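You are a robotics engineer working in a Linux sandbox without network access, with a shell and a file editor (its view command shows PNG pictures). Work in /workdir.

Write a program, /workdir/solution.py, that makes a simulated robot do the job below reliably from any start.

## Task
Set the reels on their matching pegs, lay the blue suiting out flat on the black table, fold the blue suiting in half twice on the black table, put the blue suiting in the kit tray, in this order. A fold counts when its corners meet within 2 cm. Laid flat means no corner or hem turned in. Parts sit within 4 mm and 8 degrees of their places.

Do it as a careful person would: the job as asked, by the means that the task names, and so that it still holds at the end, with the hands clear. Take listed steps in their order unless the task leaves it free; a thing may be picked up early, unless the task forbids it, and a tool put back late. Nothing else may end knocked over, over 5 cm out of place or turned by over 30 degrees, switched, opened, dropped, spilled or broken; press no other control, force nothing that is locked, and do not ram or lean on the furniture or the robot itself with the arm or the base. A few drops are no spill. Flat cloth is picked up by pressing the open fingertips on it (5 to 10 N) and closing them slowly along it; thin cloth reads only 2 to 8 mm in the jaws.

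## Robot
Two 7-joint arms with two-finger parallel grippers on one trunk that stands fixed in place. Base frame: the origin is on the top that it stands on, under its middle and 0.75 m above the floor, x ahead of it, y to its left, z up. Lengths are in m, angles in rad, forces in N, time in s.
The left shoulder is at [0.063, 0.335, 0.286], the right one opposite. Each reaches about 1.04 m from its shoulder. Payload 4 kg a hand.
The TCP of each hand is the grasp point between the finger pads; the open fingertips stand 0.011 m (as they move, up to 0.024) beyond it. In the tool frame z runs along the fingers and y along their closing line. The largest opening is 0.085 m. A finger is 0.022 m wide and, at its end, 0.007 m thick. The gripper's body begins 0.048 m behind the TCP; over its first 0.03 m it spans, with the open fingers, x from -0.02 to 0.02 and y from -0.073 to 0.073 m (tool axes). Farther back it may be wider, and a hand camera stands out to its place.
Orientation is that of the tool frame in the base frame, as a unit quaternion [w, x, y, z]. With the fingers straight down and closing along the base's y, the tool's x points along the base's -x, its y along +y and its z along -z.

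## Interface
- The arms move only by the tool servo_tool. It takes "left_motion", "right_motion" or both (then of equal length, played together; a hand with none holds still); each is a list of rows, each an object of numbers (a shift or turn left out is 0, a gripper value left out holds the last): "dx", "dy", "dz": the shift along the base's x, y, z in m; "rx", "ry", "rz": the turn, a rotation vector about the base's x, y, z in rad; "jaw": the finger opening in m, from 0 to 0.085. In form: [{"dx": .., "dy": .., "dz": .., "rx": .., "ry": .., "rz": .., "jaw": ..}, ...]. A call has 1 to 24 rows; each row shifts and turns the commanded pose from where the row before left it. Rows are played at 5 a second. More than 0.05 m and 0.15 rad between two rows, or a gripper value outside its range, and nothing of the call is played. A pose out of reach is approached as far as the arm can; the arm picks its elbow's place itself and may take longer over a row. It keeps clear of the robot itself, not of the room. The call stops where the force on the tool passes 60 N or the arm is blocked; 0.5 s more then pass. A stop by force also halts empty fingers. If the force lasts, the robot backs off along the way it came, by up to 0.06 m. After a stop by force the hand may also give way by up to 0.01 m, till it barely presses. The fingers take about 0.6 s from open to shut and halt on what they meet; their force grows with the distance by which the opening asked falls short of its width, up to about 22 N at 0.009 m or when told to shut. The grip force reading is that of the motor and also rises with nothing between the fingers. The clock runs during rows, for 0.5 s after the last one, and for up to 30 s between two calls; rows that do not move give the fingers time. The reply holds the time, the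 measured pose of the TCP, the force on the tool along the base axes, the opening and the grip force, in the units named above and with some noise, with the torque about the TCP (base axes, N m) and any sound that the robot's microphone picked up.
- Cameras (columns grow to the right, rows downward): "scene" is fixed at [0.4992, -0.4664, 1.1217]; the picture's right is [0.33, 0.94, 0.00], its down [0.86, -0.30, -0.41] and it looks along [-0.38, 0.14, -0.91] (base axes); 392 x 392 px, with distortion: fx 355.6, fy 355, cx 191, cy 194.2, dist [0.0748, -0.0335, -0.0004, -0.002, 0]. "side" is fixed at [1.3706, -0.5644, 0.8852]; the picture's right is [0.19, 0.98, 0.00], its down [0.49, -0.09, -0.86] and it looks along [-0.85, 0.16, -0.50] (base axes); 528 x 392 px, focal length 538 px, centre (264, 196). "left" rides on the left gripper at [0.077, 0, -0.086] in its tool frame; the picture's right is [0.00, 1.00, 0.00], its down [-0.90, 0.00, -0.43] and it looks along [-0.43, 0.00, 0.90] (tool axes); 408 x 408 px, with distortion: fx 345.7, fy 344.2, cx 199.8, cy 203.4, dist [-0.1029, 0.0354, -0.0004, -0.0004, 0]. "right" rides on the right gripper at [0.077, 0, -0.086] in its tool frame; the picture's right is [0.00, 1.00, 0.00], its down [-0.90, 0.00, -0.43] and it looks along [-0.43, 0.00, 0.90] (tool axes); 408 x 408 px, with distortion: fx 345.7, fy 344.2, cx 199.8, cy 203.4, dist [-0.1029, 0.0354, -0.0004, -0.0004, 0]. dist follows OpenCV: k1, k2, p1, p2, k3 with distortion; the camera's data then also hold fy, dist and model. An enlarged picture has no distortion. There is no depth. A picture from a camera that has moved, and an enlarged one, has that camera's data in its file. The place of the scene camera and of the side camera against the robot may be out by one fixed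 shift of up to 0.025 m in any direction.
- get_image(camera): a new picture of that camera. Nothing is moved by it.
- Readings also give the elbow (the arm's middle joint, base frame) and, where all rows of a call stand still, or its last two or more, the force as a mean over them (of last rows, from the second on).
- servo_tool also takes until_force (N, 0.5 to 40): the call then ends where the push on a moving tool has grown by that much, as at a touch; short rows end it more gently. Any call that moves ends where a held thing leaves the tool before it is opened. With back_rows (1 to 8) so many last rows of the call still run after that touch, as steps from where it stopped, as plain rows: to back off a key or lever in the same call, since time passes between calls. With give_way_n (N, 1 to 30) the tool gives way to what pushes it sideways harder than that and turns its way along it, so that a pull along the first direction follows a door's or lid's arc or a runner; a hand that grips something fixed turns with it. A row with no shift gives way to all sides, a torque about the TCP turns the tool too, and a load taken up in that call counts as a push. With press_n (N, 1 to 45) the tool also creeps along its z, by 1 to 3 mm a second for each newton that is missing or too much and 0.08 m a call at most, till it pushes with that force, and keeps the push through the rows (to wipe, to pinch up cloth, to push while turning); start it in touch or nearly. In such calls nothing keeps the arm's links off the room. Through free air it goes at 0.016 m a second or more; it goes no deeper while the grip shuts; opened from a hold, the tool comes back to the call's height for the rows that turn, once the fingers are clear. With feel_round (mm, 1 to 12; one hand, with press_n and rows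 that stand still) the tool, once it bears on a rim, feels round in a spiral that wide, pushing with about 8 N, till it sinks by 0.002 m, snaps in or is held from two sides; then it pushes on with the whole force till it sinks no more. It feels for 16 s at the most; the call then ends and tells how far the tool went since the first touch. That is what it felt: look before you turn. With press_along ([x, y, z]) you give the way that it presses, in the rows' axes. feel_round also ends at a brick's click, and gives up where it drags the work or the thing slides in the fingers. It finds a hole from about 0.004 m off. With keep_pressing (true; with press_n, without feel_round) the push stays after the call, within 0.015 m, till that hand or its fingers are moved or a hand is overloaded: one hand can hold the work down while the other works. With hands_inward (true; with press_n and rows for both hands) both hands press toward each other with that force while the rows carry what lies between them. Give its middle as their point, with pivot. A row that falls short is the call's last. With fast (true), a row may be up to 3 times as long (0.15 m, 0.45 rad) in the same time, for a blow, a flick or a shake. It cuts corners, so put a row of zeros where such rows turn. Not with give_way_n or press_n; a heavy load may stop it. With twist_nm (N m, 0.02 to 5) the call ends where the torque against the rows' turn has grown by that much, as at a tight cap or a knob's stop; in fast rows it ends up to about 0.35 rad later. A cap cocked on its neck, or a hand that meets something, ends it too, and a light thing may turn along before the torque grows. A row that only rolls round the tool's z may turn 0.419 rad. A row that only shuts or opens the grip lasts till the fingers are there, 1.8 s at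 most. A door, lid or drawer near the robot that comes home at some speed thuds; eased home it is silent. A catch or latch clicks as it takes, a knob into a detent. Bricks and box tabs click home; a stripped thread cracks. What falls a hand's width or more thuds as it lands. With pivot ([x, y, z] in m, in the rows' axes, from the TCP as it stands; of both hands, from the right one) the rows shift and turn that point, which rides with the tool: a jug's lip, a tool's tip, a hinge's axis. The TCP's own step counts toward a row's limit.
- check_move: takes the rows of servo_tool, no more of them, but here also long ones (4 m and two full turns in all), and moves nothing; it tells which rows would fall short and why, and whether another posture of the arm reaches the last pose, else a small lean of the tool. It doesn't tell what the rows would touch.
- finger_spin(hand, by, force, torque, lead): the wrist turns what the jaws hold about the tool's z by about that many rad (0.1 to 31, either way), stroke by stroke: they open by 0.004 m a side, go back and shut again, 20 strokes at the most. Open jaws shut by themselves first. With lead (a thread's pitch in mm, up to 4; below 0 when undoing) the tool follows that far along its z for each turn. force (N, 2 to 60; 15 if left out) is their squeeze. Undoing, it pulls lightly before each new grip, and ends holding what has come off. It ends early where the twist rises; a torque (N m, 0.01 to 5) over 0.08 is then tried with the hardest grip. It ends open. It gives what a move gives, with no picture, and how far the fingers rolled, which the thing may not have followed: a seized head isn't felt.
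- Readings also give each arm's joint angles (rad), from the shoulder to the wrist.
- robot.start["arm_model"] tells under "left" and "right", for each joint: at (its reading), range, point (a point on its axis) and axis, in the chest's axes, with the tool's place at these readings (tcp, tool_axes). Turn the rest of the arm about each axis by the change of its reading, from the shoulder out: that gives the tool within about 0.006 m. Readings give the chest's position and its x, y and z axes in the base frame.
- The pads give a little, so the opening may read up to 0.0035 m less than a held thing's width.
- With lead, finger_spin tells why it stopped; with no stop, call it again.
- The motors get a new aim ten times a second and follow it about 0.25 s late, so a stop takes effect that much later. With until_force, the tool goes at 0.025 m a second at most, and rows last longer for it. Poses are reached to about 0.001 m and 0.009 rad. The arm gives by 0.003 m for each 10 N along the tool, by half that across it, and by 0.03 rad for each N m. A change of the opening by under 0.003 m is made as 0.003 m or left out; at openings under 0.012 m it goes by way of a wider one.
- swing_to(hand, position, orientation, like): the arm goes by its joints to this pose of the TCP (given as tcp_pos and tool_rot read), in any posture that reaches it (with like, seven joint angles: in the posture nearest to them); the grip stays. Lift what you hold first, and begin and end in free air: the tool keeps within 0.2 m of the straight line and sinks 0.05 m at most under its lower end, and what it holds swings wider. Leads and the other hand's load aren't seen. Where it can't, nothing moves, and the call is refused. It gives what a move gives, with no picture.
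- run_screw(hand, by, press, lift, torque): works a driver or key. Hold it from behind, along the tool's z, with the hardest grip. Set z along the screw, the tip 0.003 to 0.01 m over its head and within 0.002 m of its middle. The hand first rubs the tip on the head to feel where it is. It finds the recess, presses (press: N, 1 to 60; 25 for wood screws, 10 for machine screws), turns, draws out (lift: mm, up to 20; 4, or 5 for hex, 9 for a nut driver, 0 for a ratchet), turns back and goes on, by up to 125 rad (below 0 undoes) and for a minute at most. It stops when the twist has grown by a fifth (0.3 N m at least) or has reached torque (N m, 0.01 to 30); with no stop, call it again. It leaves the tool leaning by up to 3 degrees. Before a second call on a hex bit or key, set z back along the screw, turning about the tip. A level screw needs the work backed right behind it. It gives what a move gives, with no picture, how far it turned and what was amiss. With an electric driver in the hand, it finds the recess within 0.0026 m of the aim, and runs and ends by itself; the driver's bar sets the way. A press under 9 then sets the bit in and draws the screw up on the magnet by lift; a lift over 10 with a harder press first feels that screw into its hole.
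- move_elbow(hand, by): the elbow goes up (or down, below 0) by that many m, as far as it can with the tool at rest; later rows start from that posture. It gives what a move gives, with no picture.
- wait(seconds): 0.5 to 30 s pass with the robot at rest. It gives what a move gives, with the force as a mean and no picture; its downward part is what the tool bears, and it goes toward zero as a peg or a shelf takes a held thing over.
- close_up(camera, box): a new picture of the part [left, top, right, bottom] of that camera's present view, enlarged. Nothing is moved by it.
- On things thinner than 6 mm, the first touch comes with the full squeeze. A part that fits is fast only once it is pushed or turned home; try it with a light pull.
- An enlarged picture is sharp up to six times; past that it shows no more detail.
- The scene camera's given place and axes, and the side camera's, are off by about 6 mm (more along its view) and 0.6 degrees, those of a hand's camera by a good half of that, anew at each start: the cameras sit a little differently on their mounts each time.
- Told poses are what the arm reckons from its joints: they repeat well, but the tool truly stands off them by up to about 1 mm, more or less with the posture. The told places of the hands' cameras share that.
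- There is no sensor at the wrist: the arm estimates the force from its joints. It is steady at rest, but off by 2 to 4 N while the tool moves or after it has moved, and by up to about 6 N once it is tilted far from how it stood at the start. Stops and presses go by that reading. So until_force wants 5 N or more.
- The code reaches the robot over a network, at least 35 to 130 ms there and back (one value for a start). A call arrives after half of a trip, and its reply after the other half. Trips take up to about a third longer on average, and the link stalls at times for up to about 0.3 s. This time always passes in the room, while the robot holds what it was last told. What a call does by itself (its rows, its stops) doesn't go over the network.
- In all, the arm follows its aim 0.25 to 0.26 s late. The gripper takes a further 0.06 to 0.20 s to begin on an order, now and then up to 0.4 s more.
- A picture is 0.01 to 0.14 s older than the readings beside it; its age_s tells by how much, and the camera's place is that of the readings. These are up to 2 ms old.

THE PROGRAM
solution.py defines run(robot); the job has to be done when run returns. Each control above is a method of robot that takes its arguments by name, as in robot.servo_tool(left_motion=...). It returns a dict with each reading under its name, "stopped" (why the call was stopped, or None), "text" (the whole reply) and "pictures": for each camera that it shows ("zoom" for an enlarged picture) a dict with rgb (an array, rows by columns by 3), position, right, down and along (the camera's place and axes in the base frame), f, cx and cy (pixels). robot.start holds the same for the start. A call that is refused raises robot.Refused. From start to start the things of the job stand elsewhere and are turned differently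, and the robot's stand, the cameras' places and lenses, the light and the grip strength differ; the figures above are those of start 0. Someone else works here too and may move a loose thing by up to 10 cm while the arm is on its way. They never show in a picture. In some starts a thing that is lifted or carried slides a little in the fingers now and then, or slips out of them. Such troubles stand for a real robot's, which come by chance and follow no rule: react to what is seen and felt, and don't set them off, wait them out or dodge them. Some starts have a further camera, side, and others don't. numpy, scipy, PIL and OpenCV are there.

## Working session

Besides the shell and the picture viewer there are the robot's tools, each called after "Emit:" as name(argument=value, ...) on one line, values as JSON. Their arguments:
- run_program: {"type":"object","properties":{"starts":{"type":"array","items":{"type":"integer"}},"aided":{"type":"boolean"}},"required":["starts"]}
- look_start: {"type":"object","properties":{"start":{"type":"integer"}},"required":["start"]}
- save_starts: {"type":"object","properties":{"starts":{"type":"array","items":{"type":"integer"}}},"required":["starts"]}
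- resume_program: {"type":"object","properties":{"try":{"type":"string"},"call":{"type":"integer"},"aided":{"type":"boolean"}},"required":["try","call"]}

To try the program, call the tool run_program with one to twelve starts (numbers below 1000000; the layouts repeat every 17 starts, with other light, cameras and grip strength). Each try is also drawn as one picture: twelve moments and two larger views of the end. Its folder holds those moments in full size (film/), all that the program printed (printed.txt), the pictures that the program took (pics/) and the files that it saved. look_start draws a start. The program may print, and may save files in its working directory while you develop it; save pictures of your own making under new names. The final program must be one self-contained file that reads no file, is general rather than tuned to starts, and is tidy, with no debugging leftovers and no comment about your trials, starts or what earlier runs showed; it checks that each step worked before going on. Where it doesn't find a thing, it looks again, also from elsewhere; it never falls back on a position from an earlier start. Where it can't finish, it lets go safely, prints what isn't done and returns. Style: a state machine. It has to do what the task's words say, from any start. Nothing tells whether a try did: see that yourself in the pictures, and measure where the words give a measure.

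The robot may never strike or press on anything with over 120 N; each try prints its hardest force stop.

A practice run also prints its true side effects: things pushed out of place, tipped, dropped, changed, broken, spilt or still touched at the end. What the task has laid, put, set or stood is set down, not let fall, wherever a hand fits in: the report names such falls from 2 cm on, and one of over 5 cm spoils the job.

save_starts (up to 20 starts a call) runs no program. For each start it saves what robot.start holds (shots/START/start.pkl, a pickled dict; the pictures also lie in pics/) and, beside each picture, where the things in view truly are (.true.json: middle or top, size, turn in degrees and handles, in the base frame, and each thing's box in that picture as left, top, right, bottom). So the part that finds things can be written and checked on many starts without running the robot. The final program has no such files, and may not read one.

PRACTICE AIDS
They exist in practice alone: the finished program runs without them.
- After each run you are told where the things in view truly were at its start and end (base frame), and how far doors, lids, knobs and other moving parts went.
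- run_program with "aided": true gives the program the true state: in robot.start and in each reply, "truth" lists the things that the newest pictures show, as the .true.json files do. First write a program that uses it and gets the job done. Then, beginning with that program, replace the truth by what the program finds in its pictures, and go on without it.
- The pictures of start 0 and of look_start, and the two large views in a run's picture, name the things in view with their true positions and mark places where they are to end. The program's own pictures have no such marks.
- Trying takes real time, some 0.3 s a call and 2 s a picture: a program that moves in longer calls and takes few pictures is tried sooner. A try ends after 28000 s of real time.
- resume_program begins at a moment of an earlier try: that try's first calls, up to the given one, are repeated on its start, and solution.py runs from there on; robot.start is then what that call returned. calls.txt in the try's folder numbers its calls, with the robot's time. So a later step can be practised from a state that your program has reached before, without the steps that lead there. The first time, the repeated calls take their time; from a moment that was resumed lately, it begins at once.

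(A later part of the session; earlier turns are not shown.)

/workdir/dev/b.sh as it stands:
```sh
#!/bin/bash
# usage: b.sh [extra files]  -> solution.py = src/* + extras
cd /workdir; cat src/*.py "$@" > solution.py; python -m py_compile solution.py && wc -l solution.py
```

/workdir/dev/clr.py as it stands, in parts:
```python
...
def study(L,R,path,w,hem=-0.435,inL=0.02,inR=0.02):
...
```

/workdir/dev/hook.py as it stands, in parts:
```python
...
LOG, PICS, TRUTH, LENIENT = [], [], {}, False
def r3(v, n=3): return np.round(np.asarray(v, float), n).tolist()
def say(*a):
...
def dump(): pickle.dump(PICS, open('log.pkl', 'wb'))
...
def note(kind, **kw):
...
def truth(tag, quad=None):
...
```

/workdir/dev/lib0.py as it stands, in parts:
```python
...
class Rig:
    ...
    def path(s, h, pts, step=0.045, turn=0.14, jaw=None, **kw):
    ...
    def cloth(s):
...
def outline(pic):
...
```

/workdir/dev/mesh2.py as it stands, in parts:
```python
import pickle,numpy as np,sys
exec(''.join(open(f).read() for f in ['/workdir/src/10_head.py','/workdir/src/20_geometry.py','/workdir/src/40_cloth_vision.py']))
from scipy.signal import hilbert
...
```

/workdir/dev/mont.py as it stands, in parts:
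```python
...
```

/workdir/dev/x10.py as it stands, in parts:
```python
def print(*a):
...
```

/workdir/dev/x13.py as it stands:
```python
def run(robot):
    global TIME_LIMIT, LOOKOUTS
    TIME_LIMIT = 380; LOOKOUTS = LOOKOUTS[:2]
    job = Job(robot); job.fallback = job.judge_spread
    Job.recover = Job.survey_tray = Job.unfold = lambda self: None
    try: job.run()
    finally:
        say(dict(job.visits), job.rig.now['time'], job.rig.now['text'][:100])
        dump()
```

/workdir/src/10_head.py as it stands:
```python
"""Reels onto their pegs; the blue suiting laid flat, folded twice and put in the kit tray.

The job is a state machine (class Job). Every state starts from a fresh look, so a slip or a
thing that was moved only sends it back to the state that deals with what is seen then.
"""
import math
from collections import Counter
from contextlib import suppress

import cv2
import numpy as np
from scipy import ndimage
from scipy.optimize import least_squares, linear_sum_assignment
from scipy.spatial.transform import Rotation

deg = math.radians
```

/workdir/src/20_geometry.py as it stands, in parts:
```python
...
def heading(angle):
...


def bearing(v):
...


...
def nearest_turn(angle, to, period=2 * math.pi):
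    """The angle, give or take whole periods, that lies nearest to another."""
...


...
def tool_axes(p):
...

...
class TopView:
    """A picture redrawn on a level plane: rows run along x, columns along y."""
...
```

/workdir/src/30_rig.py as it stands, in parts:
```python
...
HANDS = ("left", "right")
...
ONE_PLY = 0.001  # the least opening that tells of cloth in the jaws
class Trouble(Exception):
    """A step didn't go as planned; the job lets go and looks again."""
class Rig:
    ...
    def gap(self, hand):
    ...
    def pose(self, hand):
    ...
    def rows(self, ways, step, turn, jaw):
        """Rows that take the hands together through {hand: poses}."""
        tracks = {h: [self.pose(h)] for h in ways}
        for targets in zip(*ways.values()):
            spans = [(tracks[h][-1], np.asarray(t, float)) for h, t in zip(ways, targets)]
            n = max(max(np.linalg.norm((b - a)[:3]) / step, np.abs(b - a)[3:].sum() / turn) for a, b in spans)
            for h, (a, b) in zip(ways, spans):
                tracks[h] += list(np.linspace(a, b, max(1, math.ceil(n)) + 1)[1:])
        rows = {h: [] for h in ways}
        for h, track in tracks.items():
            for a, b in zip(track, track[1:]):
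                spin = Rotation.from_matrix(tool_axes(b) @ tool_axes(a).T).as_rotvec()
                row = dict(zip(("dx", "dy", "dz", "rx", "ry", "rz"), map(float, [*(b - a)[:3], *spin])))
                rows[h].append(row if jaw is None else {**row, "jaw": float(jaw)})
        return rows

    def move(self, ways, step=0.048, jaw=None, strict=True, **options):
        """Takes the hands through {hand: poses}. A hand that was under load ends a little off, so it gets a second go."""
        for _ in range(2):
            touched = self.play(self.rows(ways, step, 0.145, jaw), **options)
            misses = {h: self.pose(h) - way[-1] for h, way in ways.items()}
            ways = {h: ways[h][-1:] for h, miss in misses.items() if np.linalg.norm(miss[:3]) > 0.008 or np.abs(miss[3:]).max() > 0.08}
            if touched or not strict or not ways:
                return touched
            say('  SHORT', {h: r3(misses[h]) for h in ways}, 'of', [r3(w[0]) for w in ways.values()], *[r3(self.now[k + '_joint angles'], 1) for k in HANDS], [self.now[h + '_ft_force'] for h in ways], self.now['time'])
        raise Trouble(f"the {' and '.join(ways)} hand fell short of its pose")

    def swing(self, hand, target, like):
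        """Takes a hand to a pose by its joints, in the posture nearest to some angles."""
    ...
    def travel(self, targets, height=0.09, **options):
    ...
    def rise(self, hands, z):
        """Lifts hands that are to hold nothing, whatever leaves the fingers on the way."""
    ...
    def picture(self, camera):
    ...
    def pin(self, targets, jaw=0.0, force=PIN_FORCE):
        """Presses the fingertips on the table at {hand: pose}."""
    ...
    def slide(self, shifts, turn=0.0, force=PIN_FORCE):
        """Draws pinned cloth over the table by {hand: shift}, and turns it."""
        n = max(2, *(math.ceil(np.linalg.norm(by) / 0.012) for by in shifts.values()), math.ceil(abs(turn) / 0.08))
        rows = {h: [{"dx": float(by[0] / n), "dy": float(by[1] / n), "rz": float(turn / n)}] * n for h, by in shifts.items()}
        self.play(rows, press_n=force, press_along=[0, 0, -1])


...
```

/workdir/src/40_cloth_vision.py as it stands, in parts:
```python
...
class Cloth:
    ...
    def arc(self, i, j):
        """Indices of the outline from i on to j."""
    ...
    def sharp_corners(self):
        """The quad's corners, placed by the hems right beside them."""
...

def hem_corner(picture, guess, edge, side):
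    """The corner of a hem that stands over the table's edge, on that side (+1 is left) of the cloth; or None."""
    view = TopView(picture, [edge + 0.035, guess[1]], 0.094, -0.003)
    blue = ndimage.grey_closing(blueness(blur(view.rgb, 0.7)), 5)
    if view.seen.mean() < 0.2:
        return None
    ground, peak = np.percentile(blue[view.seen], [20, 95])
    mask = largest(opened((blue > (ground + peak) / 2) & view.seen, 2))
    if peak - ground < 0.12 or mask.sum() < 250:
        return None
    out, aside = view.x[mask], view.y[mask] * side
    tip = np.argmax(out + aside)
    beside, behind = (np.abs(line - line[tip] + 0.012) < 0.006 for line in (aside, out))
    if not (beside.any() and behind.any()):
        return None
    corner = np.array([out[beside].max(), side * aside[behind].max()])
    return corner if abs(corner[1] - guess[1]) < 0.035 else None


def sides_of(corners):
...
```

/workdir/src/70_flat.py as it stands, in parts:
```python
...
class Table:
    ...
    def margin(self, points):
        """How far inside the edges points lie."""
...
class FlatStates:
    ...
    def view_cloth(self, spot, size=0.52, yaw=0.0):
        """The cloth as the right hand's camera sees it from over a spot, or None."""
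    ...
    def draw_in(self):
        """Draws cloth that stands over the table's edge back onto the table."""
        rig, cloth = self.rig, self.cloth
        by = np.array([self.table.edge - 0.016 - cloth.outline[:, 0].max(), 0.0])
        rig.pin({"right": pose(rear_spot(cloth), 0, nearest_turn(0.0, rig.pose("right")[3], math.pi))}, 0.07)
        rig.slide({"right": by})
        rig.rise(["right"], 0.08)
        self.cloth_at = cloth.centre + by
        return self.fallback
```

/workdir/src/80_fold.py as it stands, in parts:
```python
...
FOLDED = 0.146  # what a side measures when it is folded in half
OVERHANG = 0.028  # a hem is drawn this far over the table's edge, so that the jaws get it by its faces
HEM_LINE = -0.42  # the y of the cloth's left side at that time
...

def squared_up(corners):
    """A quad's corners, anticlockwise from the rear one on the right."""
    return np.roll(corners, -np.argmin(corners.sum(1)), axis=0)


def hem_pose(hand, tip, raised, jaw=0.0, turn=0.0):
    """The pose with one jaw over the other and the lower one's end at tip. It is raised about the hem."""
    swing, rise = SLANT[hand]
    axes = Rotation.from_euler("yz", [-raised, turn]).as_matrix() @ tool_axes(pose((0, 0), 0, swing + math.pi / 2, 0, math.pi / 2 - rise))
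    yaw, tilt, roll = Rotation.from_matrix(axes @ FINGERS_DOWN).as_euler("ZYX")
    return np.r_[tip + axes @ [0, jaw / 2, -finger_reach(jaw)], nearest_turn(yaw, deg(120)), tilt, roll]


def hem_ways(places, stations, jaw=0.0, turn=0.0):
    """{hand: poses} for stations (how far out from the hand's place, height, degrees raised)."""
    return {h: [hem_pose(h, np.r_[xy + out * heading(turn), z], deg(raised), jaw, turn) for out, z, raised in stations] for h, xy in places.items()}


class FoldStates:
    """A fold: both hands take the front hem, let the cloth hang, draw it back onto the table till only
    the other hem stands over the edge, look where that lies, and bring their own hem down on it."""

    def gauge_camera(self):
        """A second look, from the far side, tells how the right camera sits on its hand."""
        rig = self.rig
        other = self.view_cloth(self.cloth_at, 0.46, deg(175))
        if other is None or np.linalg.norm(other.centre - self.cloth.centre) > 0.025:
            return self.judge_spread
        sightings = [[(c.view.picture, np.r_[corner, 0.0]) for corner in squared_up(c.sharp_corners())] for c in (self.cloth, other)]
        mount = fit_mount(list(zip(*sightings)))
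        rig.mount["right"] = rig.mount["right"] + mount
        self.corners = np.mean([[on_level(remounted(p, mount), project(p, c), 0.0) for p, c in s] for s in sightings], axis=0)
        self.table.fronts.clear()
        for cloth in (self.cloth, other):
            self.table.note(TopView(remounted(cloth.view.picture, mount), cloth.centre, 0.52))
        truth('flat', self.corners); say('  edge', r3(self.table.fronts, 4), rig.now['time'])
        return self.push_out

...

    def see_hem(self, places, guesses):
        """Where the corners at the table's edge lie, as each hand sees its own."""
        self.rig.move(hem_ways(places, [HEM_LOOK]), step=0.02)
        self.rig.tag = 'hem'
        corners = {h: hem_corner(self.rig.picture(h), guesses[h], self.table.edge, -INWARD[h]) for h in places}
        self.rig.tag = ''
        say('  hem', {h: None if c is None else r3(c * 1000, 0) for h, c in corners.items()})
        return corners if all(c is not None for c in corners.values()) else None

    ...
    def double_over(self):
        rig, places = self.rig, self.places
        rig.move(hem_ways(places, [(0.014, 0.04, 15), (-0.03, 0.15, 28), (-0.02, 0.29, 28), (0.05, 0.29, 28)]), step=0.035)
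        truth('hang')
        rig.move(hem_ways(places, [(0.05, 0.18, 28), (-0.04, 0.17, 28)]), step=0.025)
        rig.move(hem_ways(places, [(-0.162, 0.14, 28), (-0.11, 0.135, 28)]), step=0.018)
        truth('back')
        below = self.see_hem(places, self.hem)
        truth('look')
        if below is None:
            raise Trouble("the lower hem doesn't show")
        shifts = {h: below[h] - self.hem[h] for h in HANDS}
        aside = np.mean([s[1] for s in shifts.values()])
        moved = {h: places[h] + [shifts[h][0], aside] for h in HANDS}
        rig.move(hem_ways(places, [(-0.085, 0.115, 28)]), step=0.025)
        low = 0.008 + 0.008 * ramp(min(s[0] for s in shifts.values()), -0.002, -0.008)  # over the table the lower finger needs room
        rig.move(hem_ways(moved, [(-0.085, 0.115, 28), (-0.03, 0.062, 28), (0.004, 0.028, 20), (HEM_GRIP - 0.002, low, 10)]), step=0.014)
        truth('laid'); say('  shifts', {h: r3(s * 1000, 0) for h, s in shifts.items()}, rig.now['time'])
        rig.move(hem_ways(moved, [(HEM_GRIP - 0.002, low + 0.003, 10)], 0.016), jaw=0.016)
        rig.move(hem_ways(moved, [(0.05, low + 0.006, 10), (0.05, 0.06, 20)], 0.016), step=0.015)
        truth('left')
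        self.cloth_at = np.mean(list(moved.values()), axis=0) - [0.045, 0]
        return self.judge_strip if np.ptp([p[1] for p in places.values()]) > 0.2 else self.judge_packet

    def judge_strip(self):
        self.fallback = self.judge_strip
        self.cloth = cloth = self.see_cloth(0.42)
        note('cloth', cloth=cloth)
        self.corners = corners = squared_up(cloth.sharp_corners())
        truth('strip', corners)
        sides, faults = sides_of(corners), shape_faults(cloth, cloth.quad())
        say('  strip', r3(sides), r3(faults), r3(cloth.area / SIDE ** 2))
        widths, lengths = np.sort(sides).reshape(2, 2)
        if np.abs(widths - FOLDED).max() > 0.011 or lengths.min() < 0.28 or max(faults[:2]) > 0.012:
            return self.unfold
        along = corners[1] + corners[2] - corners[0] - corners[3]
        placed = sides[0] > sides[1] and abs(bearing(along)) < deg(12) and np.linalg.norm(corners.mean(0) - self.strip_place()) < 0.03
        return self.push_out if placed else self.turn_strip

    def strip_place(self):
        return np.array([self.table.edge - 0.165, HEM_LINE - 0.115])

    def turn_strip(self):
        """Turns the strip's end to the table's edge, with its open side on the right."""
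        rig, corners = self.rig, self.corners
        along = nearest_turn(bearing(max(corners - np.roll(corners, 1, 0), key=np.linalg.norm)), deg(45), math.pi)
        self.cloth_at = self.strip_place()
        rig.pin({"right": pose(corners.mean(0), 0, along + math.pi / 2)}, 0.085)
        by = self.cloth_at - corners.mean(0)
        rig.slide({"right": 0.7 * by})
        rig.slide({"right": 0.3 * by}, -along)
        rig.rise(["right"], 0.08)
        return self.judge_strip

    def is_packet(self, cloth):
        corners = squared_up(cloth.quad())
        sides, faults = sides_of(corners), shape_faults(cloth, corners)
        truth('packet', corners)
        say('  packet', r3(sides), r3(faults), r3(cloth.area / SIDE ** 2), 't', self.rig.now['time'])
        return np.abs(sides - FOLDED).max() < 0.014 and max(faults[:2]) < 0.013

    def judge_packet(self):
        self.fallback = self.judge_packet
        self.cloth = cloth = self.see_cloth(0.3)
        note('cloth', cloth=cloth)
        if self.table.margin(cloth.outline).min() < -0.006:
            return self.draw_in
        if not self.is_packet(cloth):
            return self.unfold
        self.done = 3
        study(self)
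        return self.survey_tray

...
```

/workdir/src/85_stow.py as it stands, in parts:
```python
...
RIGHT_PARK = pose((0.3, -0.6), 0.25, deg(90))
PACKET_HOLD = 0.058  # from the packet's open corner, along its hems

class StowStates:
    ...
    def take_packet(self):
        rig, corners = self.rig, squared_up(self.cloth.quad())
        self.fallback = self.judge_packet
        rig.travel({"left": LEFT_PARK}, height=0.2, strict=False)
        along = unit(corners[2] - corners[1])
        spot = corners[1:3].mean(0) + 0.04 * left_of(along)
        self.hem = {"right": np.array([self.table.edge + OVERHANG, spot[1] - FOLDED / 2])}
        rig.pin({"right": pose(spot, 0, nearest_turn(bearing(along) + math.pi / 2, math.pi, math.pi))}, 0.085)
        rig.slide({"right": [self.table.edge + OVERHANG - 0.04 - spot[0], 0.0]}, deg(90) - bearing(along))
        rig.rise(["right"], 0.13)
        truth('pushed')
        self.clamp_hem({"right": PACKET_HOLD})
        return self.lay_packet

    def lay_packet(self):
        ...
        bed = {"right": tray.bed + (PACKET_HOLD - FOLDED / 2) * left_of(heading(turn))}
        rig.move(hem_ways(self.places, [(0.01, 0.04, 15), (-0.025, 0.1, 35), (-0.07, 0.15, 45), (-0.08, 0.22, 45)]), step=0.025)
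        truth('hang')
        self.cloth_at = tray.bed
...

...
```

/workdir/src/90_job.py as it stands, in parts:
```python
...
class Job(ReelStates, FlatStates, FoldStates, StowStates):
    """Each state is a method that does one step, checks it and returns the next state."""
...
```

```bash
cd /workdir; python - <<'E'
def sub(f,a,b):
    s=open(f).read(); assert a in s,(f,a); open(f,'w').write(s.replace(a,b,1))
f='/workdir/src/30_rig.py'
sub(f,'''        tracks = {h: [self.pose(h)] for h in ways}
        for targets in zip(*ways.values()):
            spans = [(tracks[h][-1], np.asarray(t, float)) for h, t in zip(ways, targets)]
            n = max(max(np.linalg.norm((b - a)[:3]) / step, np.abs(b - a)[3:].sum() / turn) for a, b in spans)
            for h, (a, b) in zip(ways, spans):
                tracks[h] += list(np.linspace(a, b, max(1, math.ceil(n)) + 1)[1:])
        rows = {h: [] for h in ways}
        for h, track in tracks.items():
            for a, b in zip(track, track[1:]):
                spin = Rotation.from_matrix(tool_axes(b) @ tool_axes(a).T).as_rotvec()
                row = dict(zip(("dx", "dy", "dz", "rx", "ry", "rz"), map(float, [*(b - a)[:3], *spin])))
                rows[h].append(row if jaw is None else {**row, "jaw": float(jaw)})
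        return rows
''','''        rows, last = {h: [] for h in ways}, [self.pose(h) for h in ways]
        for k, targets in enumerate(zip(*ways.values())):
            grip = {} if jaw is None else {"jaw": float(jaw[k] if np.ndim(jaw) else jaw)}
            n = max(max(np.linalg.norm((b - a)[:3]) / step, np.abs(b - a)[3:].sum() / turn) for a, b in zip(last, targets))
            for hand, track in zip(ways, np.linspace(last, targets, max(1, math.ceil(n)) + 1, axis=1)):
                for a, b in zip(track, track[1:]):
                    spin = Rotation.from_matrix(tool_axes(b) @ tool_axes(a).T).as_rotvec()
                    rows[hand].append(dict(zip(("dx", "dy", "dz", "rx", "ry", "rz"), map(float, [*(b - a)[:3], *spin])), **grip))
            last = targets
        return rows
''')
sub(f,'"""Rows that take the hands together through {hand: poses}."""','"""Rows that take the hands together through {hand: poses}, with one opening or one for each pose."""')
sub(f,'''                return touched
            say('  SHORT\'''','''                return touched
            jaw = None
            say('  SHORT\'''')
f='/workdir/src/80_fold.py'
s=open(f).read()
i=s.index('OVERHANG = '); j=s.index('def squared_up')
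s=s[:i]+'''OVERHANG = 0.024  # a hem is drawn this far over the table's edge, so that the jaws get it by its faces
BITE = 0.018  # how far in from such a hem the pads reach
HEM_LINE = -0.42  # the y of the cloth's left side at that time
FROM_CORNER = 0.02
INWARD = {"left": -1, "right": 1}  # along y, from each hand's corner
SLANT = {"left": (deg(64), deg(19)), "right": (deg(27), deg(18))}  # the wrist's bearing and rise from the hem
HEM_POSTURE = {"left": [0.85, 1.1, 0.0, 1.0, -1.5, 0.8, 1.1], "right": [-0.3, 0.9, 0.0, 1.4, 0.6, 1.5, -1.2]}

# Stations of a hand: how far out its lower pad is, how high, by how many degrees it is raised, and the opening.
UNDER_HEM = [(0.032, 0.03, 20, 0.05), (0.03, -0.028, 0, 0.05), (0.004, -0.028, 0, 0.05)]
SCOOP = [(0.004, -0.022, 0, 0.045), (0.004, -0.016, 0, 0.039), (0.004, -0.011, 0, 0.033), (0.005, -0.006, 0, 0.027),
         (0.006, -0.003, 0, 0.021), (0.006, -0.001, 0, 0.014), (0.006, 0.0, 0, 0.007), *[(0.006, 0.0, 0, 0.0)] * 3]


'''+s[j:]
s=s.replace('''    """The pose with one jaw over the other and the lower one's end at tip. It is raised about the hem."""''','''    """The pose with one jaw over the other and the lower pad's inmost corner at tip. It is raised about the hem."""''')
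s=s.replace("tip + axes @ [0, jaw / 2,","tip + axes @ [0.011, jaw / 2,")
i=s.index('def hem_ways'); j=s.index('class FoldStates')
s=s[:i]+'\n'+s[j:]
s=s.replace('''    def gauge_camera(self):''','''    def follow(self, places, stations, step=0.025, turn=0.0):
        """Takes the hands through stations, which are reckoned from {hand: place}."""
        stations = [(*station, 0.0)[:4] for station in stations]
        ways = {h: [hem_pose(h, np.r_[xy + out * heading(turn), z], deg(raised), jaw, turn) for out, z, raised, jaw in stations] for h, xy in places.items()}
        self.rig.move(ways, step, jaw=[station[3] for station in stations])

    def gauge_camera(self):''')
i=s.index('    def see_hem('); j=s.index('    def judge_strip')
s=s[:i]+'''    def see_hem(self, out):
        """{hand: where it sees its corner} of a hem that lies about that far out over the table's edge."""
        self.follow(self.places, [(out - 0.044, 0.042, 42)], 0.02)
        self.rig.tag = 'hem'
        corners = {h: hem_corner(self.rig.picture(h), [self.table.edge + out, self.hem[h][1]], -INWARD[h]) for h in self.places}
        self.rig.tag = ''
        say('  hem', {h: None if c is None else r3(c * 1000, 0) for h, c in corners.items()})
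        if any(corner is None for corner in corners.values()):
            raise Trouble("no corner shows at the table's edge")
        return corners

    def clamp_hem(self, inset):
        """Scoops up the overhanging hem and shuts the jaws on it, that far from its corners."""
        rig, edge = self.rig, self.table.edge
        self.places = {h: np.array([edge, corner[1] + INWARD[h] * FROM_CORNER]) for h, corner in self.hem.items()}
        for hand, place in self.places.items():
            rig.swing(hand, hem_pose(hand, np.r_[place, 0.12], deg(35)), HEM_POSTURE[hand])
        self.hem = self.see_hem(OVERHANG)
        if max(abs(corner[0] - edge - 0.022) for corner in self.hem.values()) > 0.007:
            raise Trouble("the hem doesn't stand over the edge as it should")
        self.places = {h: np.array([edge, corner[1] + INWARD[h] * inset]) for h, corner in self.hem.items()}
        self.follow(self.places, UNDER_HEM)
        truth('open')
        self.follow(self.places, SCOOP)
        truth('gripped'); say('  gaps', [rig.gap(h) for h in self.hem], [rig.now[h + '_ft_force'] for h in self.hem], rig.now['time'])
        if min(map(rig.gap, self.hem)) < ONE_PLY:
            raise Trouble("the jaws missed the hem")

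    def take_hem(self):
        self.clamp_hem(FROM_CORNER)
        return self.double_over

    def double_over(self):
        rig, places = self.rig, self.places
        self.follow(places, [(0.008, 0.03, 12), (-0.04, 0.15, 28), (-0.03, 0.29, 28), (0.035, 0.29, 28)], 0.035)
        truth('hang')
        self.follow(places, [(0.035, 0.18, 28), (-0.055, 0.17, 28)])
        self.follow(places, [(-0.192, 0.14, 28), (-0.14, 0.135, 28)], 0.018)
        truth('back')
        below = self.see_hem(0.004)
        truth('look')
        aside = np.mean([below[h][1] - self.hem[h][1] for h in HANDS])
        above = {h: np.array([below[h][0] - BITE, places[h][1] + aside]) for h in HANDS}
        self.follow(places, [(-0.115, 0.115, 28)])
        self.follow(above, [(-0.1, 0.115, 28), (-0.045, 0.062, 28), (-0.012, 0.028, 24), (0.0, 0.01, 20)], 0.014)
        truth('laid'); say('  aside', r3(aside), rig.now['time'])
        self.follow(above, [(0.0, 0.011, 20, 0.007), (0.0, 0.011, 20, 0.015), (0.0, 0.011, 20, 0.015), (0.035, 0.016, 20, 0.015), (0.04, 0.06, 25, 0.015)], 0.012)
        truth('left')
        self.cloth_at = np.mean(list(above.values()), axis=0) - [0.055, 0]
        return self.judge_strip if places["left"][1] - places["right"][1] > 0.2 else self.judge_packet

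'''+s[j:]
s=s.replace("if self.table.margin(cloth.outline).min() < -0.006:","if cloth.outline[:, 0].max() > self.table.edge + 0.012:")
open(f,'w').write(s)
f='/workdir/src/85_stow.py'
s=open(f).read()
s=s.replace('PACKET_HOLD = 0.058','PACKET_HOLD = 0.068').replace('self.clamp_hem({"right": PACKET_HOLD})','self.clamp_hem(PACKET_HOLD)')
i=s.index('        rig.move(hem_ways(self.places'); j=s.index("        truth('left')")
s=s[:i]+'''        self.follow(self.places, [(0.006, 0.035, 15), (-0.035, 0.1, 35), (-0.085, 0.15, 45), (-0.095, 0.22, 45)])
        truth('hang')
        self.cloth_at = tray.bed
        self.follow({"right": np.array([place[0], -0.3])}, [(-0.095, 0.22, 45)], 0.035)
        self.follow(bed, [(-0.05, 0.22, 45), (-0.082, 0.17, 45)], 0.03, turn)
        truth('carried')
        self.follow(bed, [(-0.082, 0.14, 45), (-0.05, 0.118, 45), (0.0, 0.078, 42), (0.04, 0.036, 35), (0.056, 0.017, 30)], 0.014, turn)
        truth('laid'); say('  force', rig.now['right_ft_force'])
        self.follow(bed, [(0.056, 0.018, 30, 0.009), *[(0.056, 0.018, 30, 0.018)] * 2, (0.08, 0.03, 30, 0.018), (0.09, 0.09, 30, 0.018)], 0.012, turn)
'''+s[j:]
open(f,'w').write(s)
f='/workdir/src/40_cloth_vision.py'
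sub(f,'''def hem_corner(picture, guess, edge, side):
    """The corner of a hem that stands over the table's edge, on that side (+1 is left) of the cloth; or None."""
    view = TopView(picture, [edge + 0.035, guess[1]], 0.094, -0.003)''','''def hem_corner(picture, guess, side):
    """The front corner on one side (+1 is left) of the cloth, near a guess; or None."""
    view = TopView(picture, np.add(guess, [0.008, 0.0]), 0.09)''')
E
sed -i 's/{"right": pose(rear_spot(cloth), 0, nearest_turn(0.0, rig.pose("right")\[3\], math.pi))}/{"right": pose(rear_spot(cloth), 0, 0.0)}/' src/70_flat.py
dev/b.sh dev/hook.py dev/x13.py
```

```text
1471 solution.py
```

Emit:
resume_program(try="037_start305", call=36, aided=true)

```text
start 305: the program ran to its end; ended at 176 s after 42 calls; force stops 0; side effects: none; picture: runs/048_start305/film.png
truly, at the start (base frame, m): kit tray middle [0.234, -0.107, 0.02], turned 1.0 degrees; cream thread reel middle [0.286, -0.176, 0.031], turned 1.0 degrees; teal thread reel middle [0.18, -0.17, 0.031], turned 1.0 degrees; orange thread reel middle [0.192, -0.088, 0.031], turned 1.0 degrees; purple thread reel middle [0.29, -0.094, 0.031], turned 1.0 degrees; blue suiting middle [0.037, -0.708, 0.012], its own corners [[-0.043, -0.736, 0.0], [-0.028, -0.631, 0.0], [0.005, -0.647, 0.034], [0.156, -0.796, 0.0]], 35% lying open; black table top [-0.057, -0.129, 0.0], turned 90.0 degrees; kit tray top [0.235, -0.137, 0.005], turned 1.0 degrees
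truly, at the end (base frame, m): kit tray middle [0.234, -0.107, 0.02], turned 1.0 degrees; cream thread reel middle [0.286, -0.176, 0.031], turned 1.0 degrees; teal thread reel middle [0.18, -0.17, 0.031], turned 1.0 degrees; orange thread reel middle [0.192, -0.088, 0.031], turned 1.0 degrees; purple thread reel middle [0.29, -0.094, 0.031], turned 1.0 degrees; blue suiting middle [0.211, -0.541, 0.002], its own corners [[0.092, -0.628, 0.001], [0.093, -0.626, 0.0], [0.352, -0.603, 0.0], [0.35, -0.598, 0.002]], 47% lying open; black table top [-0.057, -0.129, 0.0], turned 90.0 degrees; kit tray top [0.235, -0.137, 0.005], turned 1.0 degrees
not done: fold it twice; put it in the tray
```

```bash
cd /workdir; cat runs/048*/log.txt
```

```text
  untwist right [-1.49, 0.48, -0.97, 1.12, 0.59, 1.96, -2.45] [-0.84, 0.34, 0.19, 1.15, 0.2, 1.82, -2.08]
look 1 open 0.99 top 0.008 [[354, -730, 0], [65, -754, 0], [36, -462, 1], [329, -443, 0]]
  quad [0.29, 0.287, 0.292, 0.29] [0.004, 0.004, 0.0] area 0.958 margin 0.02
  FLAT
   T flat [[65, -754, 0], [354, -730, 0], [329, -443, 0], [36, -462, 1]] open 0.99 top 0.008 seen-true [[4, 0], [-2, 1], [2, 0], [3, -3]]
  edge [0.3796, 0.3792] 97.7
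   T pushed [[111, -711, 0], [398, -712, -10], [398, -421, -10], [107, -418, 1]] open 0.99 top 0.007 
  hem {'left': [396.0, -418.0], 'right': [400.0, -713.0]}
   T open [[111, -711, 0], [398, -712, -10], [398, -421, -10], [107, -418, 1]] open 0.99 top 0.007 
   T gripped [[111, -711, 0], [403, -710, 3], [401, -421, 7], [107, -419, 1]] open 0.99 top 0.007 
  gaps [0.0017, 0.0017] [[4.4, 0.7, 0.4], [0.2, -1.1, 2.7]] 124.6
   T hang [[370, -706, 20], [429, -710, 301], [423, -422, 304], [371, -418, 17]] open 0.2 top 0.304 R [59, -4, 281] L [52, -4, 287]
   T back [[369, -709, 0], [254, -710, 145], [249, -421, 147], [371, -416, 5]] open 0.54 top 0.149 
  hem {'left': [365.0, -416.0], 'right': [368.0, -711.0]}
   T look [[369, -709, 0], [352, -710, 57], [346, -422, 57], [371, -416, 5]] open 0.5 top 0.059 
   T laid [[369, -709, 0], [367, -708, 19], [359, -420, 22], [370, -416, 5]] open 0.5 top 0.023 R [-2, 1, 19] L [-11, -4, 17]
  aside 0.002 141.5
   T left [[369, -709, 0], [370, -711, 1], [366, -418, 1], [371, -416, 0]] open 0.5 top 0.009 R [1, -2, 1] L [-5, -2, 1]
look 7 open 0.5 top 0.009 [[370, -711, 1], [369, -709, 0], [371, -416, 0], [366, -418, 1]]
   T strip [[369, -709, 0], [370, -711, 1], [366, -418, 1], [371, -416, 0]] open 0.5 top 0.009 R [1, -2, 1] L [-5, -2, 1]
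  strip [0.143, 0.291, 0.149, 0.298] [0.002, 0.003, 0.001] 0.492
look 8 open 0.47 top 0.017 [[92, -628, 1], [93, -626, 0], [352, -603, 0], [350, -598, 2]]
   T strip [[93, -626, 0], [92, -628, 1], [350, -598, 2], [352, -603, 0]] open 0.47 top 0.017 R [-1, -2, 1] L [-2, 5, 2]
  strip [0.257, 0.145, 0.285, 0.144] [0.008, 0.008, 0.012] 0.448
{'judge_spread': 1, 'gauge_camera': 1, 'push_out': 1, 'take_hem': 1, 'double_over': 1, 'judge_strip': 2, 'turn_strip': 1, '<lambda>': 1} 176.4 1.38 times; it has an f, cx and cy of its own
```

```bash
cd /workdir; python dev/tc.py 3 2.0 048; sed -n 62,80p runs/048*/calls.txt
```

```text
62 138.1 s servo_tool
63 141.5 s servo_tool
64 144.2 s servo_tool
65 149.0 s servo_tool
66 154.3 s servo_tool
67 155.1 s servo_tool
68 155.2 s close_up
69 160.7 s servo_tool
70 161.6 s servo_tool
71 162.8 s servo_tool
72 163.8 s servo_tool
73 165.5 s servo_tool
74 170.1 s servo_tool
75 171.2 s servo_tool
76 172.0 s servo_tool
77 176.4 s servo_tool
78 176.4 s close_up
```

View /workdir/view/a.png

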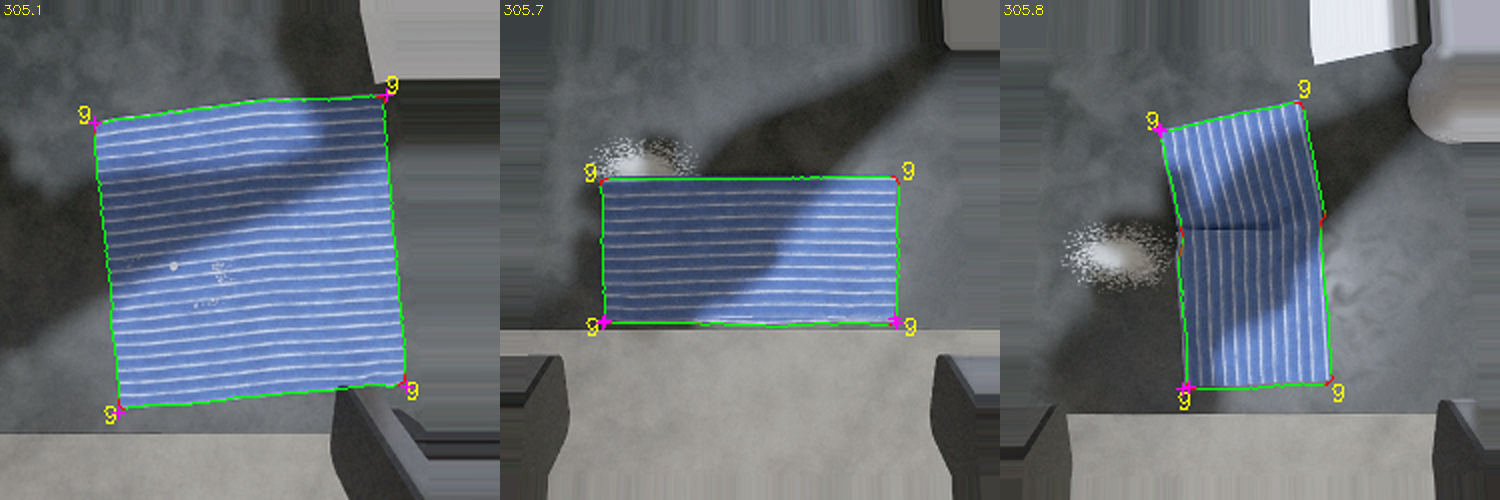

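```bash
cd /workdir
python - <<'E'
def sub(f,a,b):
    s=open(f).read(); assert a in s,(f,a); open(f,'w').write(s.replace(a,b,1))
f='/workdir/src/30_rig.py'
sub(f,'''        """Draws pinned cloth over the table by {hand: shift}, and turns it."""''','''        """Draws pinned cloth over the table by {hand: shift}, turning it about one fixed point."""''')
sub(f,'''        rows = {h: [{"dx": float(by[0] / n), "dy": float(by[1] / n), "rz": float(turn / n)}] * n for h, by in shifts.items()}
''','''        arc = np.exp(1j * turn * np.arange(n) / n)
        rows = {h: [{"dx": d.real, "dy": d.imag, "rz": float(turn / n)} for d in (complex(*by) * arc / arc.sum()).tolist()] for h, by in shifts.items()}
''')
f='/workdir/src/80_fold.py'
s=open(f).read()
i=s.index('    def strip_place'); j=s.index('    def is_packet')
s=s[:i]+'''    def strip_place(self):
        return np.array([self.table.edge - 0.165, HEM_LINE - 0.076])

    def turn_strip(self):
        """Turns the strip's end to the table's edge. Pinned toward the end that has the longer way, it doesn't buckle."""
        rig, corners = self.rig, self.corners
        along = nearest_turn(bearing(max(corners - np.roll(corners, 1, 0), key=np.linalg.norm)), deg(45), math.pi)
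        self.cloth_at = self.strip_place()
        start, end = corners.mean(0) - 0.06 * heading(along), self.cloth_at - 0.06 * heading(0)
        rig.pin({"right": pose(start, 0, along + math.pi / 2, deg(-16))}, 0.085)
        rig.slide({"right": end - start}, -along)
        rig.rise(["right"], 0.08)
        return self.judge_strip

'''+s[j:]
s=s.replace('(-0.192, 0.14, 28), (-0.14, 0.135, 28)','(-0.183, 0.14, 28), (-0.138, 0.135, 28)').replace('self.see_hem(0.004)','self.see_hem(0.0)').replace('BITE = 0.018','BITE = 0.019')
open(f,'w').write(s)
E
dev/b.sh dev/hook.py dev/x13.py
```

```text
1471 solution.py
```

Emit:
resume_program(try="037_start305", call=36, aided=true)

```text
start 305: the program ran to its end; ended at 156 s after 32 calls; force stops 0; side effects: none; picture: runs/049_start305/film.png
truly, at the start (base frame, m): kit tray middle [0.234, -0.107, 0.02], turned 1.0 degrees; cream thread reel middle [0.286, -0.176, 0.031], turned 1.0 degrees; teal thread reel middle [0.18, -0.17, 0.031], turned 1.0 degrees; orange thread reel middle [0.192, -0.088, 0.031], turned 1.0 degrees; purple thread reel middle [0.29, -0.094, 0.031], turned 1.0 degrees; blue suiting middle [0.037, -0.708, 0.012], its own corners [[-0.043, -0.736, 0.0], [-0.028, -0.631, 0.0], [0.005, -0.647, 0.034], [0.156, -0.796, 0.0]], 35% lying open; black table top [-0.057, -0.129, 0.0], turned 90.0 degrees; kit tray top [0.235, -0.137, 0.005], turned 1.0 degrees
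truly, at the end (base frame, m): kit tray middle [0.234, -0.107, 0.02], turned 1.0 degrees; cream thread reel middle [0.286, -0.176, 0.031], turned 1.0 degrees; teal thread reel middle [0.18, -0.17, 0.031], turned 1.0 degrees; orange thread reel middle [0.192, -0.088, 0.031], turned 1.0 degrees; purple thread reel middle [0.29, -0.094, 0.031], turned 1.0 degrees; blue suiting middle [0.327, -0.571, 0.001], its own corners [[0.387, -0.719, 0.0], [0.393, -0.72, -0.003], [0.401, -0.428, -0.022], [0.395, -0.428, -0.006]], 50% lying open; black table top [-0.057, -0.129, 0.0], turned 90.0 degrees; kit tray top [0.235, -0.137, 0.005], turned 1.0 degrees
not done: fold it twice; put it in the tray
```

```bash
cd /workdir; tail -n +9 runs/049*/log.txt
```

```text
   T open [[111, -712, 0], [397, -712, -10], [398, -422, -8], [105, -420, 0]] open 0.98 top 0.007 
   T gripped [[111, -712, 0], [403, -711, 2], [400, -422, 6], [107, -418, 0]] open 0.98 top 0.007 
  gaps [0.0011, 0.0017] [[2.8, 0.9, 0.3], [-0.2, 0.1, 0.5]] 123.4
   T hang [[372, -709, 19], [428, -712, 300], [423, -423, 303], [382, -419, 13]] open 0.19 top 0.303 R [56, -3, 281] L [41, -4, 290]
   T back [[389, -718, 0], [254, -710, 144], [249, -422, 148], [404, -429, -14]] open 0.58 top 0.148 
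  hem {'left': [399.0, -426.0], 'right': [389.0, -720.0]}
   T look [[389, -718, 0], [346, -709, 55], [341, -423, 56], [404, -429, -15]] open 0.54 top 0.058 
   T laid [[392, -720, -4], [386, -718, 18], [390, -430, 22], [400, -428, -23]] open 0.49 top 0.022 R [-6, 2, 22] L [-10, -2, 45]
  aside -0.007 142.5
   T left [[393, -720, -3], [387, -719, 0], [395, -428, -6], [401, -428, -22]] open 0.5 top 0.015 R [-6, 1, 3] L [-6, 0, 16]
look 7 open 0.5 top 0.015 [[387, -719, 0], [393, -720, -3], [401, -428, -22], [395, -428, -6]]
   T strip [[393, -720, -3], [387, -719, 0], [395, -428, -6], [401, -428, -22]] open 0.5 top 0.015 R [-6, 1, 3] L [-6, 0, 16]
  strip [0.143, 0.294, 0.13, 0.302] [0.006, 0.005, 0.001] 0.458
{'judge_spread': 1, 'gauge_camera': 1, 'push_out': 1, 'take_hem': 1, 'double_over': 1, 'judge_strip': 1, '<lambda>': 1} 156.1 1.42 times; it has an f, cx and cy of its own
```

```bash
cd /workdir; python - <<'E'
f='/workdir/src/80_fold.py'
s=open(f).read()
i=s.index('        self.follow(places, [(-0.183'); j=s.index("        self.follow(above, [(-0.1,")
s=s[:i]+'''        height = 0.142
        for _ in range(3):
            self.follow(places, [(-0.192, height, 28), (-0.142, 0.135, 28)], 0.018)
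            truth('back')
            below = self.see_hem(-0.002)
            truth('look')
            self.follow(places, [(-0.12, 0.115, 28)])
            excess = max(corner[0] for corner in below.values()) - self.table.edge
            if excess < 0.009:
                break
            height += excess
        aside = np.mean([below[h][1] - self.hem[h][1] for h in HANDS])
        above = {h: np.array([below[h][0] - BITE, places[h][1] + aside]) for h in HANDS}
'''+s[j:]
s=s.replace('(-0.012, 0.028, 24), (0.0, 0.01, 20)]','(-0.012, 0.028, 26), (0.0, 0.01, 25)]').replace('[(0.0, 0.011, 20, 0.007), (0.0, 0.011, 20, 0.015), (0.0, 0.011, 20, 0.015), (0.035, 0.016, 20, 0.015), (0.04, 0.06, 25, 0.015)]','[(0.0, 0.011, 25, 0.007), *[(0.0, 0.011, 25, 0.015)] * 2, (0.035, 0.016, 25, 0.015), (0.04, 0.06, 25, 0.015)]')
open(f,'w').write(s)
E
python - <<E
import sys; sys.path.insert(0,'dev')
from clr import *
study((64,19),(27,18),[(x,.01,r,r,j) for x in (-.03,-.045) for r in (25,33) for j in (0,.015)]+[(-.192,.17,28,28,0)],0.146,hem=-0.42)
E
dev/b.sh dev/hook.py dev/x13.py
```

```text
-0.030  0.010 | l e0 q[ 1.3  1.1 -1.7  0.8] tip4 knuck5 tray30 px[103 285] | r e0 q[1.  1.6 0.6 1.3] tip4 fing15 tray186 px[122 226] hh28
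-0.030  0.010 | l e0 q[ 1.3  1.1 -1.7  0.8] tip4 knuck6 tray36 px[ 81 284] | r e0 q[1.  1.6 0.6 1.3] tip4 fing15 tray187 px[100 226] hh26
-0.030  0.010 | l e0 q[ 1.2  1.2 -1.8  0.7] tip4 knuck9 tray30 px[ 98 287] | r e0 q[0.9 1.7 0.6 1.1] tip5 fing19 tray186 px[118 224] hh28
-0.030  0.010 | l e0 q[ 1.2  1.2 -1.8  0.7] tip4 knuck10 tray32 px[ 76 287] | r e0 q[0.9 1.8 0.6 1.1] tip5 fing19 tray187 px[ 97 224] hh26
-0.045  0.010 | l e0 q[ 1.3  1.1 -1.7  0.8] tip4 knuck2 tray26 px[ 70 260] | r e0 q[1.  1.7 0.6 1.2] tip4 fing15 tray181 px[ 83 223] hh28
-0.045  0.010 | l e0 q[ 1.3  1.2 -1.7  0.8] tip4 knuck4 tray28 px[ 46 260] | r e0 q[1.  1.7 0.6 1.2] tip4 fing15 tray183 px[ 60 223] hh26
-0.045  0.010 | l e0 q[ 1.2  1.2 -1.8  0.7] tip4 knuck7 tray23 px[ 62 264] | r e0 q[0.9 1.8 0.6 1.1] tip5 fing19 tray182 px[ 78 221] hh28
-0.045  0.010 | l e0 q[ 1.2  1.2 -1.8  0.7] tip4 knuck9 tray27 px[ 40 264] | r e0 q[0.9 1.8 0.6 1.1] tip5 fing19 tray184 px[ 56 221] hh26
-0.192  0.170 | l e0 q[ 0.9  1.5 -1.9  0.6] tip164 knuck164 tray148 px[-434   86] | r e0 q[0.4 2.2 0.6 1.2] tip165 fing177 tray259 px[-506  135] hh28
1477 solution.py
```

Emit:
resume_program(try="037_start305", call=36, aided=true)

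```text
start 305: the program ran to its end; ended at 172 s after 41 calls; force stops 0; side effects: none; picture: runs/050_start305/film.png
truly, at the start (base frame, m): kit tray middle [0.234, -0.107, 0.02], turned 1.0 degrees; cream thread reel middle [0.286, -0.176, 0.031], turned 1.0 degrees; teal thread reel middle [0.18, -0.17, 0.031], turned 1.0 degrees; orange thread reel middle [0.192, -0.088, 0.031], turned 1.0 degrees; purple thread reel middle [0.29, -0.094, 0.031], turned 1.0 degrees; blue suiting middle [0.037, -0.708, 0.012], its own corners [[-0.043, -0.736, 0.0], [-0.028, -0.631, 0.0], [0.005, -0.647, 0.034], [0.156, -0.796, 0.0]], 35% lying open; black table top [-0.057, -0.129, 0.0], turned 90.0 degrees; kit tray top [0.235, -0.137, 0.005], turned 1.0 degrees
truly, at the end (base frame, m): kit tray middle [0.234, -0.107, 0.02], turned 1.0 degrees; cream thread reel middle [0.286, -0.176, 0.031], turned 1.0 degrees; teal thread reel middle [0.18, -0.17, 0.031], turned 1.0 degrees; orange thread reel middle [0.192, -0.088, 0.031], turned 1.0 degrees; purple thread reel middle [0.29, -0.094, 0.031], turned 1.0 degrees; blue suiting middle [0.202, -0.495, 0.002], its own corners [[0.084, -0.576, 0.001], [0.088, -0.577, 0.0], [0.352, -0.555, 0.0], [0.348, -0.547, 0.001]], 48% lying open; black table top [-0.057, -0.129, 0.0], turned 90.0 degrees; kit tray top [0.235, -0.137, 0.005], turned 1.0 degrees
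not done: fold it twice; put it in the tray
```

```bash
cd /workdir; tail -n +10 runs/050*/log.txt
```

```text
   T gripped [[111, -711, 0], [404, -709, 3], [401, -422, 7], [108, -418, 1]] open 0.98 top 0.007 
  gaps [0.0017, 0.0017] [[2.3, -0.9, 1.6], [-0.2, -0.6, 1.1]] 123.2
   T hang [[403, -708, 17], [429, -709, 300], [423, -423, 303], [407, -417, 14]] open 0.17 top 0.304 R [26, -1, 283] L [16, -6, 289]
   T back [[369, -709, 0], [253, -709, 145], [247, -422, 148], [371, -416, 5]] open 0.54 top 0.149 
  hem {'left': [365.0, -417.0], 'right': [368.0, -711.0]}
   T look [[369, -709, 0], [344, -709, 57], [339, -423, 57], [371, -416, 5]] open 0.5 top 0.059 
   T laid [[369, -709, 0], [365, -708, 19], [357, -422, 24], [371, -416, 5]] open 0.5 top 0.024 R [-4, 1, 19] L [-14, -6, 19]
  aside 0.002 138.8
   T left [[369, -709, 0], [368, -709, 1], [363, -419, 1], [371, -416, 0]] open 0.5 top 0.013 R [-1, 0, 1] L [-8, -3, 1]
look 7 open 0.5 top 0.013 [[368, -709, 1], [369, -709, 0], [371, -416, 0], [363, -419, 1]]
   T strip [[369, -709, 0], [368, -709, 1], [363, -419, 1], [371, -416, 0]] open 0.5 top 0.013 R [-1, 0, 1] L [-8, -3, 1]
  strip [0.142, 0.29, 0.148, 0.299] [0.003, 0.003, 0.001] 0.49
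look 8 open 0.48 top 0.017 [[84, -576, 1], [88, -577, 0], [352, -555, 0], [348, -547, 1]]
   T strip [[88, -577, 0], [84, -576, 1], [348, -547, 1], [352, -555, 0]] open 0.48 top 0.017 R [-4, 1, 1] L [-4, 8, 1]
  strip [0.265, 0.144, 0.294, 0.138] [0.008, 0.002, 0.025] 0.453
{'judge_spread': 1, 'gauge_camera': 1, 'push_out': 1, 'take_hem': 1, 'double_over': 1, 'judge_strip': 2, 'turn_strip': 1, '<lambda>': 1} 172.2 1.38 times; it has an f, cx and cy of its own
```

```bash
cd /workdir; python dev/tc.py 3 2.0 050; python - <<E
import cv2,numpy as np,glob
a=cv2.imread('view/a.png')[:,500:]
fs=sorted(glob.glob('runs/050_start305/film/*'))[-3:]; print(fs)
b=[cv2.resize(cv2.imread(f)[170:370,130:330],(500,500),interpolation=cv2.INTER_CUBIC) for f in fs[:2]]
cv2.imwrite('view/a.png',np.hstack([a]+b))
E
tail -14 runs/050*/calls.txt
```

```text
['runs/050_start305/film/09_160s.png', 'runs/050_start305/film/10_172s.png', 'runs/050_start305/film/11_172s.png']
64 141.4 s servo_tool
65 146.2 s servo_tool
66 151.5 s servo_tool
67 152.3 s servo_tool
68 152.3 s close_up
69 157.9 s servo_tool
70 159.5 s servo_tool
71 160.7 s servo_tool
72 161.7 s servo_tool
73 166.2 s servo_tool
74 167.1 s servo_tool
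75 167.9 s servo_tool
76 172.2 s servo_tool
77 172.3 s close_up
```

View /workdir/view/a.png

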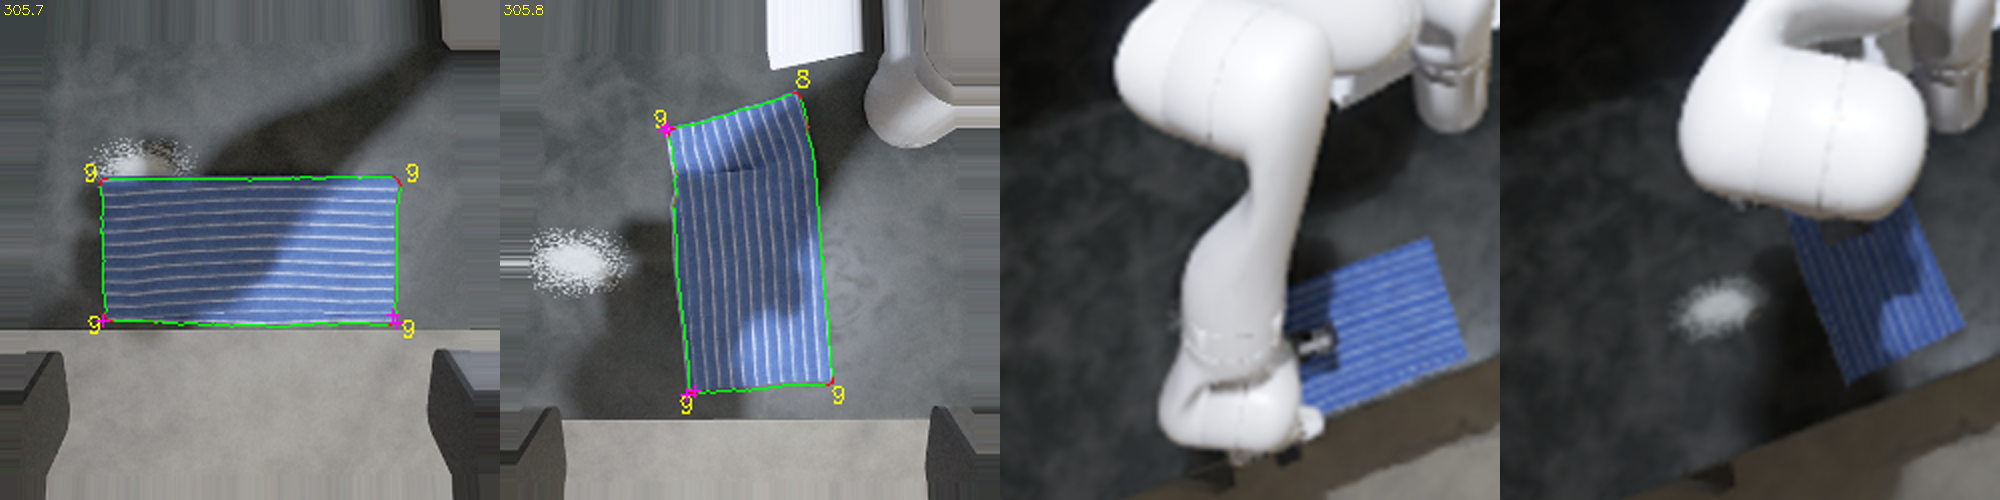

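```bash
cd /workdir; cat > dev/x15.py <<'E'
def run(robot):
    job = Job(robot); rig = job.rig; job.table.fronts = [0.3796] * 9
    def true(): 
        C = np.array(TRUTH['blue suiting']['own_corners']); say('   T', (C * 1000).round().astype(int).tolist(), TRUTH['blue suiting']['top_z'], rig.now['right_ft_force'], rig.now['right_ft_torque'], rig.gap('right'), r3(rig.pose('right')), rig.now['time'])
    try:
        c0, c1 = np.array([0.298, -0.5625]), np.array([0.205, -0.525])
        rig.travel({'left': pose((0.45, -0.38), 0.2, deg(60), deg(35))}, strict=False)
        arm = 0.128
        start, end = c0 - arm * heading(deg(90)), c1 - arm * heading(0)
        rig.pin({"right": pose(start, 0, deg(90), deg(25))}, 0.085); true()
        arc = np.exp(-1j * deg(30) * np.arange(3)); D = complex(*(end - start)) * arc / arc.sum()
        for d in D:
            rig.slide({'right': [d.real, d.imag]}, deg(-30)); true()
            rig.tag = 't'; rig.picture('left'); rig.picture('right'); rig.tag = ''
        rig.rise(['right'], 0.08); true()
        job.cloth_at = c1
        cloth = job.view_cloth(c1, 0.42); note('cloth', cloth=cloth); PICS[-1]['tag'] = 't'
        say(r3(sides_of(squared_up(cloth.sharp_corners()))))
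    finally: dump()
E
dev/b.sh dev/hook.py dev/x15.py
```

```text
1487 solution.py
```

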